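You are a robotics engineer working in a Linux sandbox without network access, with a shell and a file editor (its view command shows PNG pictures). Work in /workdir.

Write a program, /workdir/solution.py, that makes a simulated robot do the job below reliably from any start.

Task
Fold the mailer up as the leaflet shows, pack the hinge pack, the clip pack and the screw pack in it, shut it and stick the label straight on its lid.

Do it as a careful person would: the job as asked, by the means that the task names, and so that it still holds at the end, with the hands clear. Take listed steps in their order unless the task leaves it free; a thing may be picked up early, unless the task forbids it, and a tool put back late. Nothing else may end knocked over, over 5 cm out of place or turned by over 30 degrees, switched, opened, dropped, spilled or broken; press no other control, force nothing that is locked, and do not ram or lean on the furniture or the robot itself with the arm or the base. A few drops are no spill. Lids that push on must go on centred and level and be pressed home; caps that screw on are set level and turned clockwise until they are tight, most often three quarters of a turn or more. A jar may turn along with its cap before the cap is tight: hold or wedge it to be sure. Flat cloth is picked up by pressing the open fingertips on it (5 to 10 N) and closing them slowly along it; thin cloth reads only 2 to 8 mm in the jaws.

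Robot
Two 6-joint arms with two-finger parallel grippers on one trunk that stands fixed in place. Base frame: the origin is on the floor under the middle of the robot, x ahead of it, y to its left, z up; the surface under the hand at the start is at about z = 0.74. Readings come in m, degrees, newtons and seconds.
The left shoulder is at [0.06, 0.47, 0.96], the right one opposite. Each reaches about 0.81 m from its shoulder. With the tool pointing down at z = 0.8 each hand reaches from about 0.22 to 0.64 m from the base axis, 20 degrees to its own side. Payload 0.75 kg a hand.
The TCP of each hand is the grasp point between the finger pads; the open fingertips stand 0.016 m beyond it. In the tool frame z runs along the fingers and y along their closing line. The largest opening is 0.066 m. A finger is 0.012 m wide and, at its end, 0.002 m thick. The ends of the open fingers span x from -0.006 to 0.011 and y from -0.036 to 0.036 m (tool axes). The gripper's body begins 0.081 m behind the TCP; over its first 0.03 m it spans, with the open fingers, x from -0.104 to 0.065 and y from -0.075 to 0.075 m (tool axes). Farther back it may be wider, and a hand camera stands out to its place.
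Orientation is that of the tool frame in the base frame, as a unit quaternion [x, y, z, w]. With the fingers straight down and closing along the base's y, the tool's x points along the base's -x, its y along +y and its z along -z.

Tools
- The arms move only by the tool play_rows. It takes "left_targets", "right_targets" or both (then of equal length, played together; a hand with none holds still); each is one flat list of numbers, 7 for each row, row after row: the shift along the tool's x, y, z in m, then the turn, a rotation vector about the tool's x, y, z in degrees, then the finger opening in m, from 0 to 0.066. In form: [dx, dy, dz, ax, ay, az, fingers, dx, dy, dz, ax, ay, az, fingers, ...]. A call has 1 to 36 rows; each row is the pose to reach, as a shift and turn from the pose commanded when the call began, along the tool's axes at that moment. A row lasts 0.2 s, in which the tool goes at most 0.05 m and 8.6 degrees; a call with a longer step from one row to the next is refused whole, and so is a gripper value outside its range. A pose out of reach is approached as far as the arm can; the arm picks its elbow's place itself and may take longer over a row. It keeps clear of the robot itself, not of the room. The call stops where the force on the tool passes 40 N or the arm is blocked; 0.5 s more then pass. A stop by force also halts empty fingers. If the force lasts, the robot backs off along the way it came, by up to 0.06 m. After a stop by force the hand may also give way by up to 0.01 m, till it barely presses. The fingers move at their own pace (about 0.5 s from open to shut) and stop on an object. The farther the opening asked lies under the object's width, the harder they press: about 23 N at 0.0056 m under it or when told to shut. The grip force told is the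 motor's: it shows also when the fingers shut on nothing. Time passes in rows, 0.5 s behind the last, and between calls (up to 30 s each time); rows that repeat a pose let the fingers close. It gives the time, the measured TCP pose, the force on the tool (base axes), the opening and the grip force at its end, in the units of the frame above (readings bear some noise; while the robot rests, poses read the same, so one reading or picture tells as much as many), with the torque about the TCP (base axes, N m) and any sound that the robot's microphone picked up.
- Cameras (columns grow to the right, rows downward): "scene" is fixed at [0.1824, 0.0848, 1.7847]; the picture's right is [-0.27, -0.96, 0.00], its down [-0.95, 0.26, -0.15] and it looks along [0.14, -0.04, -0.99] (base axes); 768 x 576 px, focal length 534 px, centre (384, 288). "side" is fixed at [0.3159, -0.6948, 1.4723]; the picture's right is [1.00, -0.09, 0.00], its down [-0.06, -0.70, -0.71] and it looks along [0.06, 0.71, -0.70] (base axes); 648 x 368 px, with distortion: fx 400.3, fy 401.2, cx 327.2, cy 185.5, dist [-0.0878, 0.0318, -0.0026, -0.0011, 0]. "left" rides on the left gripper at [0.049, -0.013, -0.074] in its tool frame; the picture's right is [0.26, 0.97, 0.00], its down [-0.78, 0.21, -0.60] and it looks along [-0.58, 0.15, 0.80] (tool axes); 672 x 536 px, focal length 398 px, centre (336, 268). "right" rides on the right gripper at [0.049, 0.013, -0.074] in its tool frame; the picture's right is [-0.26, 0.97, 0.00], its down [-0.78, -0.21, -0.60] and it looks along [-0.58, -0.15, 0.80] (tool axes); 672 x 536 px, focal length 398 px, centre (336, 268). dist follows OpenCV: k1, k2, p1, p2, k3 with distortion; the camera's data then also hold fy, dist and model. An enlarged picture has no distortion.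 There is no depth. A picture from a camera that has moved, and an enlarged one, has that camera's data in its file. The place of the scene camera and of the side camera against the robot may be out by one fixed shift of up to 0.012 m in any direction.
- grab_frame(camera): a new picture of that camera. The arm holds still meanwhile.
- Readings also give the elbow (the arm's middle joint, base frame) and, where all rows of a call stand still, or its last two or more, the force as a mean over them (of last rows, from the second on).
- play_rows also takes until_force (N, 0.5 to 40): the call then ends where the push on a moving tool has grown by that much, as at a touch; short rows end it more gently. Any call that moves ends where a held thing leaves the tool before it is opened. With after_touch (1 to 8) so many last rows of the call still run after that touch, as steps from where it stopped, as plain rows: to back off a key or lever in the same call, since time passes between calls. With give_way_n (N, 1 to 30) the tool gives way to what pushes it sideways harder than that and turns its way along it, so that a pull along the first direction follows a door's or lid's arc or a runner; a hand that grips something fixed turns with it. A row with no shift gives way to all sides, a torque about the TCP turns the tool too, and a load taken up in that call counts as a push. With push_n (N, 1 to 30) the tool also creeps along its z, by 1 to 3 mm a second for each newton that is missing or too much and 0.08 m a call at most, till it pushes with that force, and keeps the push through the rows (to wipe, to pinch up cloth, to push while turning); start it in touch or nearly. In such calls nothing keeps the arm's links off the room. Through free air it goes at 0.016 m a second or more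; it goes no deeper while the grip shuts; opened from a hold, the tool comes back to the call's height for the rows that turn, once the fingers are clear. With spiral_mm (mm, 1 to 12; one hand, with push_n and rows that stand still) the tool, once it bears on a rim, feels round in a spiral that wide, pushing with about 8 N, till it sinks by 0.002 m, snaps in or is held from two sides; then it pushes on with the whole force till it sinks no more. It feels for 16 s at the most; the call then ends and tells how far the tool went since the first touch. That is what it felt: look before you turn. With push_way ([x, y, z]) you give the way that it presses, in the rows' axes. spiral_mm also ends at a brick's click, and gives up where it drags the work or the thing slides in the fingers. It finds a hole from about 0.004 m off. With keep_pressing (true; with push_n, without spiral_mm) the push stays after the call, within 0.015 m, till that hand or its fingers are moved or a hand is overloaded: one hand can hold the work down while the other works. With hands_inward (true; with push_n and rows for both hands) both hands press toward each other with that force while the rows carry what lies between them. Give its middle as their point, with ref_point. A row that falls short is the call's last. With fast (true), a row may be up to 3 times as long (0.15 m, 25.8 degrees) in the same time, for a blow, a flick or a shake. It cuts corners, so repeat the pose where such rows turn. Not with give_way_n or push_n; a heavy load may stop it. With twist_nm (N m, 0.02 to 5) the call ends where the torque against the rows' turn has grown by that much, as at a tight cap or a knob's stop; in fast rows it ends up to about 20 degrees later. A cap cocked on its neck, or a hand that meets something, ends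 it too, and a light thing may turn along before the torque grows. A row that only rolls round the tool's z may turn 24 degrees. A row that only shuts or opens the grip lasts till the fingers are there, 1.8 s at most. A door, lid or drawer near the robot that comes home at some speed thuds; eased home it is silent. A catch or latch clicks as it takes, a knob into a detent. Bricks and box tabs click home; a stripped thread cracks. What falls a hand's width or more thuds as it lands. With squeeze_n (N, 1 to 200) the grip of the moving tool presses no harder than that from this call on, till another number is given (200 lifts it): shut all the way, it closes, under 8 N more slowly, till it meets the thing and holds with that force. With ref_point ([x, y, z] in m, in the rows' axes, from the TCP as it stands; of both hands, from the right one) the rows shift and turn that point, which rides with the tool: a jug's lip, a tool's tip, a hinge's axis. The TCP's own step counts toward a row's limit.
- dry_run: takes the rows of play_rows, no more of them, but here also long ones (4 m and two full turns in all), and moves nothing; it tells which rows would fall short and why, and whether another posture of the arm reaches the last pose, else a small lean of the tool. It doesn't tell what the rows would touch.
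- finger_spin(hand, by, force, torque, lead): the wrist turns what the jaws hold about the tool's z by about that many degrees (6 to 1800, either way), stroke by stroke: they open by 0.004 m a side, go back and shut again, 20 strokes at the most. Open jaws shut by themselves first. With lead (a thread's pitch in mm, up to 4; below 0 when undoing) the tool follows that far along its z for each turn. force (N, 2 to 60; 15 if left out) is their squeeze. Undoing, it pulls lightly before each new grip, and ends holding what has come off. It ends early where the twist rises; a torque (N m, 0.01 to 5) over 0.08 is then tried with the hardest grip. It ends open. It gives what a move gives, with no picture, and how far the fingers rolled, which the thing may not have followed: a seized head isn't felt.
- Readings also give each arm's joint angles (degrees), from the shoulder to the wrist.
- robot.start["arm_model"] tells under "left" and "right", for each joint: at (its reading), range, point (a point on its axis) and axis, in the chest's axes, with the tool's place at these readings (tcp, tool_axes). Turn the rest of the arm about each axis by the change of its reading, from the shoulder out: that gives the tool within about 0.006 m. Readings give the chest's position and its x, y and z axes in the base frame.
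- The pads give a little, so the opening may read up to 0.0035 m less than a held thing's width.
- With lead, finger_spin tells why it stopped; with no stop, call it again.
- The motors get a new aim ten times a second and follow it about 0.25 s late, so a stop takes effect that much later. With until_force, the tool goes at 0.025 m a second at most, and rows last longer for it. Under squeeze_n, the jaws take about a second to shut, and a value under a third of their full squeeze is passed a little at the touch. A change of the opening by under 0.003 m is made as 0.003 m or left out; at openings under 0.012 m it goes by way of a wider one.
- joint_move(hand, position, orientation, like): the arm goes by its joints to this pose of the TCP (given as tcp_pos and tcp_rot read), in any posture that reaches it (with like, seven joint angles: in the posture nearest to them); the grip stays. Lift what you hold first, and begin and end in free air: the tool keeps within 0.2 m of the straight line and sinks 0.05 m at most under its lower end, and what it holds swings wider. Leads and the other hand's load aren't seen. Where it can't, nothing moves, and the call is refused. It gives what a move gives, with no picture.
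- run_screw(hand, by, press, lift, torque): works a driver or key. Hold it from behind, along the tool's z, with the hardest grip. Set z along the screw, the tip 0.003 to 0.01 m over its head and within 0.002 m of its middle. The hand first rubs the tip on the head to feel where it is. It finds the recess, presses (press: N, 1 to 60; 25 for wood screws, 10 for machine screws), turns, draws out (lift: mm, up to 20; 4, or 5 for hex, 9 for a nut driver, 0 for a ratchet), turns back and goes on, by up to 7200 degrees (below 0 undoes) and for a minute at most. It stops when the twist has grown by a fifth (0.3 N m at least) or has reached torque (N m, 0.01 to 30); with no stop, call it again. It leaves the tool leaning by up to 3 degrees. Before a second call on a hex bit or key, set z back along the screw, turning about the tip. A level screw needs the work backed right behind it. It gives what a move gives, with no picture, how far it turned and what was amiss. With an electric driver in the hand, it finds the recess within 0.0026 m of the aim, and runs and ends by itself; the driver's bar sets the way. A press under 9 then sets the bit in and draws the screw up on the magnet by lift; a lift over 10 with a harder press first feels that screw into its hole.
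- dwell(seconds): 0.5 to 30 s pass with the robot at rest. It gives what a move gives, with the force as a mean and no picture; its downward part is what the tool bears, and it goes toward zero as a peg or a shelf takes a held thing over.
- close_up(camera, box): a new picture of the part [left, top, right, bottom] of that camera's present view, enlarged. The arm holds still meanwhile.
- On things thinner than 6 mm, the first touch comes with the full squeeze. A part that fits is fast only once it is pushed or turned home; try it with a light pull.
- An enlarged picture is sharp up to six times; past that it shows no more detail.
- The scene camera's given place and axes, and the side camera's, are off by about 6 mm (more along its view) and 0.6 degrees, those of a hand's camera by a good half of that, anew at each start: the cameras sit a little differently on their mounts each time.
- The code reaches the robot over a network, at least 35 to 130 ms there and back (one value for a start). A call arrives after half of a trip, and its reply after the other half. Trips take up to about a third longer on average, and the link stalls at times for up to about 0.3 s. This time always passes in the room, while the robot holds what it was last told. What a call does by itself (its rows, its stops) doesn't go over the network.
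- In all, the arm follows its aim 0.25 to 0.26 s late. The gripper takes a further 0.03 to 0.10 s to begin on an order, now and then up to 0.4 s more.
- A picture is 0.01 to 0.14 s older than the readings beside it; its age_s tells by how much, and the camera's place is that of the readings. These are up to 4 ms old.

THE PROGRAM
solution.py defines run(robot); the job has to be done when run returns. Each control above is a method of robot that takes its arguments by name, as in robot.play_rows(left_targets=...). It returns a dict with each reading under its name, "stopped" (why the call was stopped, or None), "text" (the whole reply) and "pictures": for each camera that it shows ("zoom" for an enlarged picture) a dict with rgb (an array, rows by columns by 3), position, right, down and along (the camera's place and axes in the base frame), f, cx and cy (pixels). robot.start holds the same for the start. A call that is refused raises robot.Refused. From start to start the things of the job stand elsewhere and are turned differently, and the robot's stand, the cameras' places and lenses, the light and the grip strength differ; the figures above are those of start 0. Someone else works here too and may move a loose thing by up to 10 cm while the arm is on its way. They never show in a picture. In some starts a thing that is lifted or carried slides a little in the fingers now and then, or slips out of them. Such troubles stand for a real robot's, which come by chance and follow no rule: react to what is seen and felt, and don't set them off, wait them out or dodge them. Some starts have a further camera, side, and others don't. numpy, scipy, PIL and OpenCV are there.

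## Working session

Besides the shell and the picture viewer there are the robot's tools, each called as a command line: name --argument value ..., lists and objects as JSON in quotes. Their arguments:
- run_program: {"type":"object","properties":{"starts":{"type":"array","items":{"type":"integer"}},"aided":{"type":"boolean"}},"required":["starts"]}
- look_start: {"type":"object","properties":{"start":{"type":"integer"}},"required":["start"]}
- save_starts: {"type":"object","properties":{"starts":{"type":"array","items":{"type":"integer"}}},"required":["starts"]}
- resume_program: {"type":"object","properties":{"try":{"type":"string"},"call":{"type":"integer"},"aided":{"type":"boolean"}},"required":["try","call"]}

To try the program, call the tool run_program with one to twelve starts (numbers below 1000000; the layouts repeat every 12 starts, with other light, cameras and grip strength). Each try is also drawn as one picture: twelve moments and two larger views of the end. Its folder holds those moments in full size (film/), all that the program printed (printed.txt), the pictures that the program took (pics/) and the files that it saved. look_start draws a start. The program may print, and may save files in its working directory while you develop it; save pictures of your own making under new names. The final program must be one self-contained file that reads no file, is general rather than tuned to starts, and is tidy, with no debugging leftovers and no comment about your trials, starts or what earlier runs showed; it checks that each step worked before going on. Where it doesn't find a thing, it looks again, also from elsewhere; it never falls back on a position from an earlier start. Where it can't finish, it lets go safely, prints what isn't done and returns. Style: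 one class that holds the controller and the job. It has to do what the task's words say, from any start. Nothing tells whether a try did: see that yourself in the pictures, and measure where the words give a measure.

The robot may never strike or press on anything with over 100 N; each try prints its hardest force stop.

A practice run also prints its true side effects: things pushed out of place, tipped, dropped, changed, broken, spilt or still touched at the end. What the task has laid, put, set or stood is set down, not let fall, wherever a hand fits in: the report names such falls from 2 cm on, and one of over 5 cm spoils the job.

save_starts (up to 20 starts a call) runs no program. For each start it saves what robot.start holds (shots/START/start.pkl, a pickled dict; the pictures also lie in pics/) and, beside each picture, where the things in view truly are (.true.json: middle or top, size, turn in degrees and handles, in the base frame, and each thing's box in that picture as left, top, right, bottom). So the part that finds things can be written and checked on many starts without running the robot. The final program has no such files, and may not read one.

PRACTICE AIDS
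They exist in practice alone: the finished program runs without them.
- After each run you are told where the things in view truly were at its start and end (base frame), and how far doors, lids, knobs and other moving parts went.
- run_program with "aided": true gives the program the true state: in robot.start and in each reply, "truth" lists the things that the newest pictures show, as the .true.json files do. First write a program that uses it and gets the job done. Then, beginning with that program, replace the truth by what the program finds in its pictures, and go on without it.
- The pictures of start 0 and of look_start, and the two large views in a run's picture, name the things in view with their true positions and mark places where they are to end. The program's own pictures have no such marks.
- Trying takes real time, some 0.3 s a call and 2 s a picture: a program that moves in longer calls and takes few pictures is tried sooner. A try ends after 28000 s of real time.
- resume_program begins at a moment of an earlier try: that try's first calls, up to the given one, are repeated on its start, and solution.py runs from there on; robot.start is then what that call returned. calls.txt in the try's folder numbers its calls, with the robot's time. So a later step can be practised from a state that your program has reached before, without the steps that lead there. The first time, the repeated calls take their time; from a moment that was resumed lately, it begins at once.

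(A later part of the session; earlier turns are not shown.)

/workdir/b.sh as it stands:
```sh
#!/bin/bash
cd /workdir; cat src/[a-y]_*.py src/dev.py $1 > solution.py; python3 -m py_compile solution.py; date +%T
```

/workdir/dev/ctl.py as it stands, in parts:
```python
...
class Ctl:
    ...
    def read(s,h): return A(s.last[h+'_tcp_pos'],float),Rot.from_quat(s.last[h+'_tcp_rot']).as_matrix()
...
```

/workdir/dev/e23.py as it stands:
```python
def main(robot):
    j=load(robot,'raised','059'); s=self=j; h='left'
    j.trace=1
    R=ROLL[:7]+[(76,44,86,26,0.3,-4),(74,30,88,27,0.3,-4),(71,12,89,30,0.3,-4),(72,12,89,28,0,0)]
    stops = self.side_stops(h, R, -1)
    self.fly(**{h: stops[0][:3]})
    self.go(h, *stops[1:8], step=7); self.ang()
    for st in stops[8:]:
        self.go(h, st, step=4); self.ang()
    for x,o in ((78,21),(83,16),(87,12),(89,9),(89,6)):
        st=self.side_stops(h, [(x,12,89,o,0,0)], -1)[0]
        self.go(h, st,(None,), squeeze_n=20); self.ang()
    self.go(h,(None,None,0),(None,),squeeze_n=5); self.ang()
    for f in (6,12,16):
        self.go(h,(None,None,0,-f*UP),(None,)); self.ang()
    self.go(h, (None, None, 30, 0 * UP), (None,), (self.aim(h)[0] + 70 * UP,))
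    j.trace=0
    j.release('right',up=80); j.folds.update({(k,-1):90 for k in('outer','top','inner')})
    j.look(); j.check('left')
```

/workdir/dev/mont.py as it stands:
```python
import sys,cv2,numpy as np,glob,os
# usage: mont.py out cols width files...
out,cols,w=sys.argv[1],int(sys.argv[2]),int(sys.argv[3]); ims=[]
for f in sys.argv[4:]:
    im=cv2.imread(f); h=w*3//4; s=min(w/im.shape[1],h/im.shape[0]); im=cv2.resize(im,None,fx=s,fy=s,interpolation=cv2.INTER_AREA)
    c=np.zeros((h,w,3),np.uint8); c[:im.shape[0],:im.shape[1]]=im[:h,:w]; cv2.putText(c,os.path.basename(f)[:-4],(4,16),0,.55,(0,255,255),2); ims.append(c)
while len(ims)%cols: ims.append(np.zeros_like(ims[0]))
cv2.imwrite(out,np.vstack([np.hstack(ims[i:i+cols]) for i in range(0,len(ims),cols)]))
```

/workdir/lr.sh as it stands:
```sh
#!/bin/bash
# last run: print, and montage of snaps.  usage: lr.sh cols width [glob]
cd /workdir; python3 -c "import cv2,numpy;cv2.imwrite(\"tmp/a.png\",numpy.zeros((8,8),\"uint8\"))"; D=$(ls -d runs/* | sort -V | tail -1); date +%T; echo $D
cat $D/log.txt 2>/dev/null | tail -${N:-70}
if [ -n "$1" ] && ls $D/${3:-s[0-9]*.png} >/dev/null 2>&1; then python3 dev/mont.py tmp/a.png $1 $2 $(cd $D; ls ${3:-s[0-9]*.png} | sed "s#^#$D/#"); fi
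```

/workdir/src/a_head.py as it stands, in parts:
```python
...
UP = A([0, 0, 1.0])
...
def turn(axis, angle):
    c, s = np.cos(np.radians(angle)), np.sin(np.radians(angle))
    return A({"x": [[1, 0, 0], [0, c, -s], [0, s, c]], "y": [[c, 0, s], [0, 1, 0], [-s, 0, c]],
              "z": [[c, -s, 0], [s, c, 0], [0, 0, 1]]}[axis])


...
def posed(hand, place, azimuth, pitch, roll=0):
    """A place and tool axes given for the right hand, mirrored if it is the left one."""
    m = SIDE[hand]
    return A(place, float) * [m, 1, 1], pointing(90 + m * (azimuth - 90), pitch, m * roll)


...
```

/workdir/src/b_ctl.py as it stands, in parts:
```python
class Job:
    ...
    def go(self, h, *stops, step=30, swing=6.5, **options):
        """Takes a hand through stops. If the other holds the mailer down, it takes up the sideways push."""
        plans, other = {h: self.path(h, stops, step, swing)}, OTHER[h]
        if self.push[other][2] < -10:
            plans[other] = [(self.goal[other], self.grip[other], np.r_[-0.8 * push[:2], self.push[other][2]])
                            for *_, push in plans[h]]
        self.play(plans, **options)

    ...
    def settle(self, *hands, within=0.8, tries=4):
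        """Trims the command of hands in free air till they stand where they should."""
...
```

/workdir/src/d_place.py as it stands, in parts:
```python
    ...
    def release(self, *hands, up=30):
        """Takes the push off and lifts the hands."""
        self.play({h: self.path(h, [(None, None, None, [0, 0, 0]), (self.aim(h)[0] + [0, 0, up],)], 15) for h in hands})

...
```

resume_program --try "059_start4" --call 323 --aided true

```text
start 4: the program ran to its end; ended at 540 s after 35 calls; force stops 0; side effects: none; picture: runs/060_start4/film.png
truly, at the start (base frame, m): mailer middle [0.445, 0.052, 0.741], turned 132.0 degrees; hinge pack middle [0.326, 0.297, 0.748], turned 48.0 degrees; mailer inside top [0.442, 0.049, 0.743], turned 132.0 degrees; clip pack middle [0.466, 0.257, 0.748], turned -32.0 degrees; screw pack middle [0.52, 0.369, 0.748], turned -151.0 degrees; label middle [0.499, -0.4, 0.815], turned -89.0 degrees; mailer right inner wall middle [0.32, 0.191, 0.741], turned to 0.0 degrees (shut 90.0, open 0.0); mailer right wall top middle [0.34, 0.169, 0.741], turned to 0.0 degrees (shut 90.0, open 0.0); mailer lid middle [0.324, -0.056, 0.741], turned to -0.0 degrees (shut 90.0, open 0.0); mailer right outer wall middle [0.361, 0.146, 0.741], turned to -0.0 degrees (shut 90.0, open 0.0); mailer back wall middle [0.384, -0.002, 0.741], turned to -0.0 degrees (shut 90.0, open 0.0); mailer right front ear middle [0.425, 0.194, 0.741], turned to -0.0 degrees (shut 90.0, open 0.0); mailer left lid wing middle [0.395, -0.136, 0.741], turned to 0.0 degrees (shut 90.0, open 0.0); mailer tuck flap middle [0.268, -0.107, 0.741], turned to -0.0 degrees (shut 90.0, open 0.0); mailer left back ear middle [0.464, -0.09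, 0.741], turned to 0.0 degrees (shut 90.0, open 0.0); mailer right lid wing middle [0.252, 0.023, 0.741], turned to 0.0 degrees (shut 90.0, open 0.0)
truly, at the end (base frame, m): mailer middle [0.386, -0.013, 0.741], turned -91.0 degrees; hinge pack middle [0.326, 0.297, 0.748], turned 48.0 degrees; mailer inside top [0.39, -0.013, 0.743], turned -91.0 degrees; clip pack middle [0.466, 0.257, 0.748], turned -32.0 degrees; screw pack middle [0.52, 0.369, 0.748], turned -151.0 degrees; label middle [0.499, -0.4, 0.815], turned -89.0 degrees; label feeder middle [0.539, -0.399, 0.777], turned -89.0 degrees; mailer right inner wall middle [0.384, -0.2, 0.743], turned to 0.1 degrees (shut 90.0, open 0.0); mailer right lid wing middle [0.447, -0.121, 0.85], turned to 0.1 degrees (shut 90.0, open 0.0); mailer right wall top middle [0.384, -0.17, 0.742], turned to -0.1 degrees (shut 90.0, open 0.0); mailer right front ear middle [0.319, -0.128, 0.767], turned to -27.3 degrees (shut 90.0, open 0.0); mailer right outer wall middle [0.385, -0.139, 0.742], turned to 0.9 degrees (shut 90.0, open 0.0); mailer left lid wing middle [0.445, 0.093, 0.85], turned to 10.0 degrees (shut 90.0, open 0.0); mailer right back ear middle [0.446, -0.132, 0.767], turned to -12.1 degrees (shut 90.0, open 0.0); mailer left wall top middle [0.387, 0.082, 0.797], turned to 76.0 degrees (shut 90.0, open 0.0); mailer left front ear middle [0.355, 0.082, 0.768], turned to 89.5 degrees (shut 90.0, open 0.0)
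truly, parts that move: mailer right inner wall turns from 90 (shut) to 0 (open) degrees: 0 at the start, 0 to 0.1 on the way, 0.1 at the end; mailer right wall top turns from 90 (shut) to 0 (open) degrees: 0 at the start, -0.1 to 0 on the way, -0.1 at the end; mailer lid turns from 90 (shut) to 0 (open) degrees: -0 at the start, -0.3 to 1.5 on the way, -0.3 at the end; mailer right outer wall turns from 90 (shut) to 0 (open) degrees: -0 at the start, -0 to 1.6 on the way, 0.9 at the end; mailer back wall turns from 90 (shut) to 0 (open) degrees: -0 at the start, -0 to 92.6 on the way, 87.5 at the end; mailer right front ear turns from 90 (shut) to 0 (open) degrees: -0 at the start, -27.3 to -0 on the way, -27.3 at the end; mailer left lid wing turns from 90 (shut) to 0 (open) degrees: 0 at the start, 0 to 11.2 on the way, 10 at the end; mailer tuck flap turns from 90 (shut) to 0 (open) degrees: -0 at the start, -0 to 0.1 on the way, 0.1 at the end
```

```bash
cd /workdir && N=100 ./lr.sh 1 800 | sed 's/| r p=.*//'
```

```text
09:29:48
runs/060_start4
load (0.0, '/workdir/runs/059_start4/ck_raised.pkl')
   325 t=513.8 l p=[-86.7 -18.4  44.3] e=[ 2.2 -1.5  1.2] F=[-0.3  0.  -4. ] op=26 
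  ##  box [-2.  3.  1.] -1 tilt 0  fw=88 Lbe=94 Lfe=90 Liw=38 Low=90 Lwt=94 Rbe=-12 Rfe=-27
   327 t=515.2 l p=[-86.2 -18.6  27.9] e=[ 1.3 -1.6 -1.7] F=[-0.3  0.  -4. ] op=26 
  ##  box [-2.  3.  1.] -1 tilt 0  fw=88 Lbe=90 Lfe=89 Liw=56 Low=89 Lwt=97 Rbe=-12 Rfe=-27
   329 t=516.9 l p=[-85.1 -19.8   9.3] e=[ 0.9 -2.9 -2.5] F=[-0.3  0.  -4. ] op=31 
  ##  box [-2.  3.  1.] -1 tilt 0  fw=88 Lbe=89 Lfe=89 Liw=62 Low=89 Lwt=98 Rbe=-12 Rfe=-27
   331 t=518.0 l p=[-83.7 -20.    9.2] e=[ 2.3 -3.  -2.5] F=[0. 0. 0.] op=28 
  ##  box [-2.  3.  1.] -1 tilt 0  fw=88 Lbe=89 Lfe=89 Liw=62 Low=89 Lwt=98 Rbe=-12 Rfe=-27
   333 t=519.0 l p=[-85.2 -19.8  10.7] e=[ 3.3 -2.8 -1.2] F=[0. 0. 0.] op=22 
  ##  box [-2.  3.  2.] -1 tilt 0  fw=88 Lbe=89 Lfe=89 Liw=77 Low=89 Lwt=87 Rbe=-12 Rfe=-27
   335 t=520.6 l p=[-87.6 -19.7  11.1] e=[ 3.4 -2.7 -0.8] F=[0. 0. 0.] op=17 
  ##  box [-2.  3.  2.] -1 tilt 0  fw=88 Lbe=89 Lfe=89 Liw=96 Low=89 Lwt=75 Rbe=-12 Rfe=-27
   337 t=522.2 l p=[-89.8 -19.3  10.6] e=[ 3.2 -2.3 -1.3] F=[0. 0. 0.] op=13 
  ##  box [-2.  3.  2.] -1 tilt 0  fw=88 Lbe=89 Lfe=90 Liw=106 Low=90 Lwt=70 Rbe=-12 Rfe=-27
STOP 339 stopped in row 2 (left hand): the held thing left the tool; the commanded pose is now the measured one
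   340 t=524.4 l p=[-91.  -19.   13.3] e=[ 2.5 -2.   1.4] F=[0. 0. 0.] op=8 
   340 t=524.4 l p=[-91.  -19.   13.3] e=[ 2.5 -2.   1.4] F=[0. 0. 0.] op=8 
  ##  box [-2.  4.  3.] -1 tilt 1  fw=88 Lbe=90 Lfe=90 Liw=111 Low=90 Lwt=69 Rbe=-12 Rfe=-27 Row=1
   342 t=525.5 l p=[-90.7 -18.8  15.6] e=[ 1.3 -1.8  3.6] F=[0. 0. 0.] op=9 
  ##  box [-2.  4.  4.] -1 tilt 1  fw=88 Lbe=90 Lfe=90 Liw=111 Low=90 Lwt=69 Rbe=-12 Rfe=-27 Row=2
   344 t=526.5 l p=[-90.6 -18.6  16.1] e=[ 1.4 -1.6  4.1] F=[0. 0. 0.] op=9 
  ##  box [-1.  4.  4.] -1 tilt 2  fw=88 Lbe=90 Lfe=90 Liw=111 Low=90 Lwt=69 Rbe=-12 Rfe=-27 Row=2
   346 t=527.8 l p=[-91.  -18.9  14.1] e=[ 1.  -1.9  2.1] F=[ 0.  0. -6.] op=9 
  ##  box [-1.  4.  3.] -1 tilt 1  fw=88 Lbe=90 Lfe=90 Liw=110 Low=90 Lwt=70 Rbe=-12 Rfe=-27 Row=1
   348 t=529.0 l p=[-91.  -20.6  10.6] e=[ 1.  -3.6 -1.4] F=[  0.   0. -12.] op=9 
  ##  box [-1.  3.  1.] 0 tilt 0  fw=88 Lbe=90 Lfe=90 Liw=108 Low=90 Lwt=72 Rbe=-12 Rfe=-27 Row=1
   350 t=530.0 l p=[-91.  -20.6  10.6] e=[ 1.  -3.6 -1.4] F=[  0.   0. -16.] op=9 
  ##  box [-1.  3.  1.] 0 tilt 0  fw=88 Lbe=90 Lfe=90 Liw=108 Low=90 Lwt=72 Rbe=-12 Rfe=-27 Row=1
   352 t=532.3 l p=[-88.4 -16.4  90.7] e=[3.6 0.6 8.8] F=[0. 0. 0.] op=30 
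  ## look box [-5.  3.  1.] 0 tilt 0  Lfe=90 Llidwing=10 Lwt=76 Rbe=-12 Rfe=-27 Row=1
     fit 0.981 [382.9 -17.8] -91.4 front=90 back=85 frontEL=89(90) frontER=-20(-27) backEL=89 backER=-20(-12) wingL=13(10) outerL=90 topL=90(76) innerL=90
== checkpoint left call 358 t=539.3
```

```bash
cd /workdir && python3 - <<'E'
s=open('dev/e23.py').read()
s=s.replace('''    j.trace=0
''','''    self.ang('let go')
    place,tool=posed(h,(93,-14,60),180,80,-90)
    self.go(h,(place+12*UP,turn('x',5)@tool,0),step=15); self.settle(h)
    self.go(h,(place,),step=4); self.ang()
    for f in (5,10,15,20,26):
        self.go(h,(place-2*UP,None,None,-f*UP),(None,)); self.ang()
    self.release(h,up=60); self.ang()
    j.trace=0
''')
open('dev/e23.py','w').write(s)
E
./b.sh dev/e23.py; cp runs/060_start4/s01_look.png tmp/b.png
```

```text
09:29:58
```

resume_program --try "059_start4" --call 323 --aided true

```text
start 4: the program ran to its end; ended at 553 s after 55 calls; force stops 0; side effects: none; picture: runs/061_start4/film.png
truly, at the start (base frame, m): mailer middle [0.445, 0.052, 0.741], turned 132.0 degrees; hinge pack middle [0.326, 0.297, 0.748], turned 48.0 degrees; mailer inside top [0.442, 0.049, 0.743], turned 132.0 degrees; clip pack middle [0.466, 0.257, 0.748], turned -32.0 degrees; screw pack middle [0.52, 0.369, 0.748], turned -151.0 degrees; label middle [0.499, -0.4, 0.815], turned -89.0 degrees; mailer right inner wall middle [0.32, 0.191, 0.741], turned to 0.0 degrees (shut 90.0, open 0.0); mailer right wall top middle [0.34, 0.169, 0.741], turned to 0.0 degrees (shut 90.0, open 0.0); mailer lid middle [0.324, -0.056, 0.741], turned to -0.0 degrees (shut 90.0, open 0.0); mailer right outer wall middle [0.361, 0.146, 0.741], turned to -0.0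 degrees (shut 90.0, open 0.0); mailer back wall middle [0.384, -0.002, 0.741], turned to -0.0 degrees (shut 90.0, open 0.0); mailer right front ear middle [0.425, 0.194, 0.741], turned to -0.0 degrees (shut 90.0, open 0.0); mailer left lid wing middle [0.395, -0.136, 0.741], turned to 0.0 degrees (shut 90.0, open 0.0); mailer tuck flap middle [0.268, -0.107, 0.741], turned to -0.0 degrees (shut 90.0, open 0.0); mailer left back ear middle [0.464, -0.09, 0.741], turned to 0.0 degrees (shut 90.0, open 0.0); mailer right lid wing middle [0.252, 0.023, 0.741], turned to 0.0 degrees (shut 90.0, open 0.0)
truly, at the end (base frame, m): mailer middle [0.386, -0.013, 0.741], turned -91.0 degrees; hinge pack middle [0.326, 0.297, 0.748], turned 48.0 degrees; mailer inside top [0.39, -0.013, 0.743], turned -91.0 degrees; clip pack middle [0.466, 0.257, 0.748], turned -32.0 degrees; screw pack middle [0.52, 0.369, 0.748], turned -151.0 degrees; label middle [0.499, -0.4, 0.815], turned -89.0 degrees; label feeder middle [0.539, -0.399, 0.777], turned -89.0 degrees; mailer right inner wall middle [0.384, -0.201, 0.743], turned to 0.1 degrees (shut 90.0, open 0.0); mailer right lid wing middle [0.443, -0.121, 0.85], turned to 0.1 degrees (shut 90.0, open 0.0); mailer right wall top middle [0.384, -0.17, 0.742], turned to -0.1 degrees (shut 90.0, open 0.0); mailer right front ear middle [0.319, -0.128, 0.767], turned to -27.3 degrees (shut 90.0, open 0.0); mailer right outer wall middle [0.384, -0.139, 0.742], turned to 0.9 degrees (shut 90.0, open 0.0); mailer left lid wing middle [0.443, 0.093, 0.85], turned to 10.0 degrees (shut 90.0, open 0.0); mailer right back ear middle [0.444, -0.132, 0.767], turned to -12.0 degrees (shut 90.0, open 0.0); mailer left wall top middle [0.387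, 0.082, 0.797], turned to 80.5 degrees (shut 90.0, open 0.0); mailer left front ear middle [0.356, 0.082, 0.768], turned to 89.5 degrees (shut 90.0, open 0.0)
truly, parts that move: mailer right inner wall turns from 90 (shut) to 0 (open) degrees: 0 at the start, 0 to 0.1 on the way, 0.1 at the end; mailer right wall top turns from 90 (shut) to 0 (open) degrees: 0 at the start, -0.1 to 0 on the way, -0.1 at the end; mailer lid turns from 90 (shut) to 0 (open) degrees: -0 at the start, -0.3 to -0 on the way, -0.3 at the end; mailer right outer wall turns from 90 (shut) to 0 (open) degrees: -0 at the start, -0 to 1.7 on the way, 0.9 at the end; mailer back wall turns from 90 (shut) to 0 (open) degrees: -0 at the start, -0 to -0 on the way, -0 at the end; mailer right front ear turns from 90 (shut) to 0 (open) degrees: -0 at the start, -27.3 to -0 on the way, -27.3 at the end; mailer left lid wing turns from 90 (shut) to 0 (open) degrees: 0 at the start, 0 to 10 on the way, 10 at the end; mailer tuck flap turns from 90 (shut) to 0 (open) degrees: -0 at the start, -0 to -0 on the way, -0 at the end
```

```bash
cd /workdir && N=32 ./lr.sh 1 800 | sed 's/| r p=.*//'
```

```text
09:31:31
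runs/061_start4
  ##  box [-1.  4.  4.] -1 tilt 2  fw=88 Lbe=90 Lfe=90 Liw=111 Low=90 Lwt=69 Rbe=-12 Rfe=-27 Row=2
   346 t=527.1 l p=[-90.7 -18.1  15.3] e=[ 1.3 -1.1  3.3] F=[ 0.  0. -6.] op=9 
  ##  box [-1.  4.  3.] -1 tilt 1  fw=88 Lbe=90 Lfe=90 Liw=110 Low=90 Lwt=70 Rbe=-12 Rfe=-27 Row=1
   348 t=528.3 l p=[-90.9 -19.6  11.3] e=[ 1.1 -2.6 -0.7] F=[  0.   0. -12.] op=9 
  ##  box [-1.  3.  1.] -1 tilt 0  fw=88 Lbe=90 Lfe=90 Liw=108 Low=90 Lwt=72 Rbe=-12 Rfe=-27 Row=1
   350 t=529.3 l p=[-90.9 -19.6  11.2] e=[ 1.1 -2.6 -0.8] F=[  0.   0. -16.] op=9 
  ##  box [-1.  3.  1.] -1 tilt 0  fw=88 Lbe=90 Lfe=90 Liw=107 Low=90 Lwt=73 Rbe=-12 Rfe=-27 Row=1
   352 t=531.6 l p=[-89.1 -15.   90.5] e=[2.9 2.  8.6] F=[0. 0. 0.] op=30 
  ## let go box [-1.  3.  1.] -1 tilt 0  fw=88 Lfe=90 Liw=103 Llidwing=10 Low=90 Lwt=76 Rbe=-12 Rfe=-27 Row=1
   354 t=532.9 l p=[-89.4 -10.9  82.3] e=[ 3.6  3.1 10.3] F=[0. 0. 0.] op=14 
   355 t=533.7 l p=[-92.1 -14.2  76.2] e=[ 0.9 -0.2  4.2] F=[0. 0. 0.] op=0 
   356 t=534.5 l p=[-91.8 -12.9  73.5] e=[1.2 1.1 1.5] F=[0. 0. 0.] op=0 
   357 t=535.2 l p=[-93.1 -15.9  70.4] e=[-0.1 -1.9 -1.6] F=[0. 0. 0.] op=0 
   358 t=536.0 l p=[-93.6 -13.4  72. ] e=[-0.6  0.6  0. ] F=[0. 0. 0.] op=0 
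   359 t=537.2 l p=[-92.9 -12.3  60.4] e=[0.1 1.7 0.4] F=[0. 0. 0.] op=0 
  ##  box [-1.  3.  1.] -1 tilt 0  Lbe=90 Lfe=90 Liw=103 Llidwing=10 Low=90 Lwt=76 Rbe=-12 Rfe=-27 Row=1
   361 t=538.4 l p=[-93.3 -12.6  58.1] e=[-0.3  1.4  0.1] F=[ 0.  0. -5.] op=0 
  ##  box [-1.  3.  1.] -1 tilt 0  Lbe=89 Lfe=90 Liw=101 Llidwing=10 Low=90 Lwt=78 Rbe=-12 Rfe=-27 Row=1
TEXT 363 539.7 heard: click, click
   363 t=539.7 l p=[-93.3 -12.5  57.9] e=[-0.3  1.5 -0.1] F=[  0.   0. -10.] op=0 
  ##  box [-1.  3.  1.] -1 tilt 0  Lbe=89 Lfe=89 Liw=99 Llidwing=10 Low=90 Lwt=80 Rbe=-12 Rfe=-27 Row=1
   365 t=540.9 l p=[-93.3 -12.6  57.9] e=[-0.3  1.4 -0.1] F=[  0.   0. -15.] op=0 
  ##  box [-1.  3.  1.] -1 tilt 0  Lbe=89 Lfe=89 Liw=99 Llidwing=10 Low=90 Lwt=80 Rbe=-12 Rfe=-27 Row=1
   367 t=542.1 l p=[-93.5 -12.5  57.9] e=[-0.5  1.5 -0.1] F=[  0.   0. -20.] op=0 
  ##  box [-1.  3.  1.] -1 tilt 0  Lbe=89 Lfe=89 Liw=99 Llidwing=10 Low=90 Lwt=80 Rbe=-12 Rfe=-27 Row=1
   369 t=543.4 l p=[-93.5 -12.6  57.9] e=[-0.5  1.4 -0.1] F=[  0.   0. -26.] op=0 
  ##  box [-1.  3.  1.] -1 tilt 0  Lbe=89 Lfe=89 Liw=99 Llidwing=10 Low=89 Lwt=80 Rbe=-12 Rfe=-27 Row=1
   371 t=546.2 l p=[-94.8 -12.3 118.5] e=[-1.8  1.7  0.5] F=[0. 0. 0.] op=0 
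  ##  box [-1.  3.  1.] -1 tilt 0  fw=88 Lfe=90 Liw=99 Llidwing=10 Lwt=80 Rbe=-12 Rfe=-27 Row=1
  ## look box [-5.  3.  1.] 1 tilt 0  Lfe=90 Llidwing=10 Lwt=80 Rbe=-12 Rfe=-27 Row=1
     fit 0.978 [383.2 -18. ] -91.6 front=90 back=87 frontEL=89(90) frontER=-20(-27) backEL=89 backER=-20(-12) wingL=13(10) outerL=90 topL=90(80) innerL=90
== checkpoint left call 378 t=553.1
```

View /workdir/tmp/a.png

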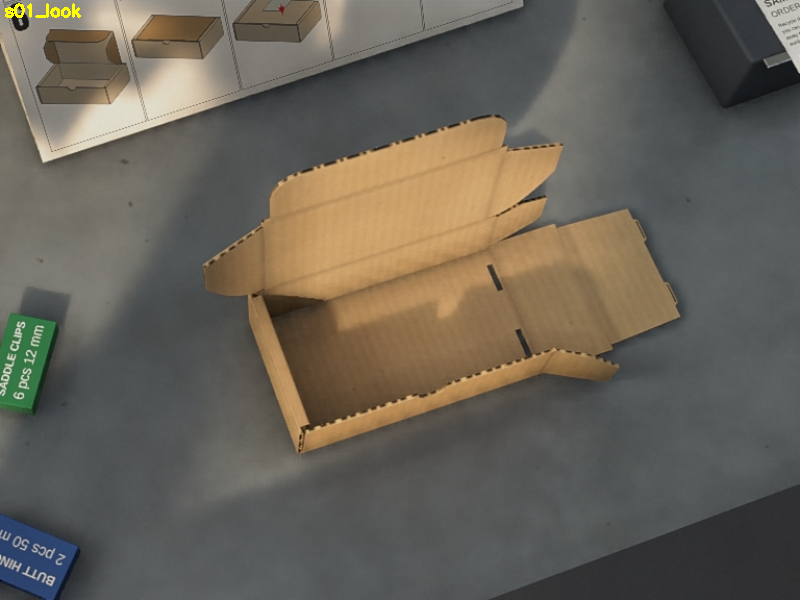

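```bash
cd /workdir; ls; ls src dev; wc -l src/*.py; cat b.sh lr.sh
```

```text
__pycache__
b.sh
dev
lr.sh
mk.sh
pics
runs
shots
solution.py
src
start0
tmp
dev:
base.py
cal11.py
calan.py
calan2.py
calx.py
chk1.py
chk2.py
ctl.py
design_survey.py
dp.py
dry.py
e1.py
e10.py
e11.py
e12.py
e13.py
e14.py
e15.py
e16.py
e17.py
e18.py
e19.py
e2.py
e20.py
e21.py
e22.py
e23.py
e24.py
e3.py
e4.py
e5.py
e6.py
e7.py
e8.py
e9.py
fing.py
fr.py
geo.py
kin.py
kp.py
mont.py
off.py
old_swivel.py
sim.py
vfit.py
vis.py

src:
a_head.py
b_ctl.py
c_cal.py
c_see.py
d_place.py
dev.py
e_fold.py
  315 src/a_head.py
  211 src/b_ctl.py
  200 src/c_cal.py
   93 src/c_see.py
   94 src/d_place.py
   97 src/dev.py
  176 src/e_fold.py
 1186 total
#!/bin/bash
cd /workdir; cat src/[a-y]_*.py src/dev.py $1 > solution.py; python3 -m py_compile solution.py; date +%T
#!/bin/bash
# last run: print, and montage of snaps.  usage: lr.sh cols width [glob]
cd /workdir; python3 -c "import cv2,numpy;cv2.imwrite(\"tmp/a.png\",numpy.zeros((8,8),\"uint8\"))"; D=$(ls -d runs/* | sort -V | tail -1); date +%T; echo $D
cat $D/log.txt 2>/dev/null | tail -${N:-70}
if [ -n "$1" ] && ls $D/${3:-s[0-9]*.png} >/dev/null 2>&1; then python3 dev/mont.py tmp/a.png $1 $2 $(cd $D; ls ${3:-s[0-9]*.png} | sed "s#^#$D/#"); fi
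```

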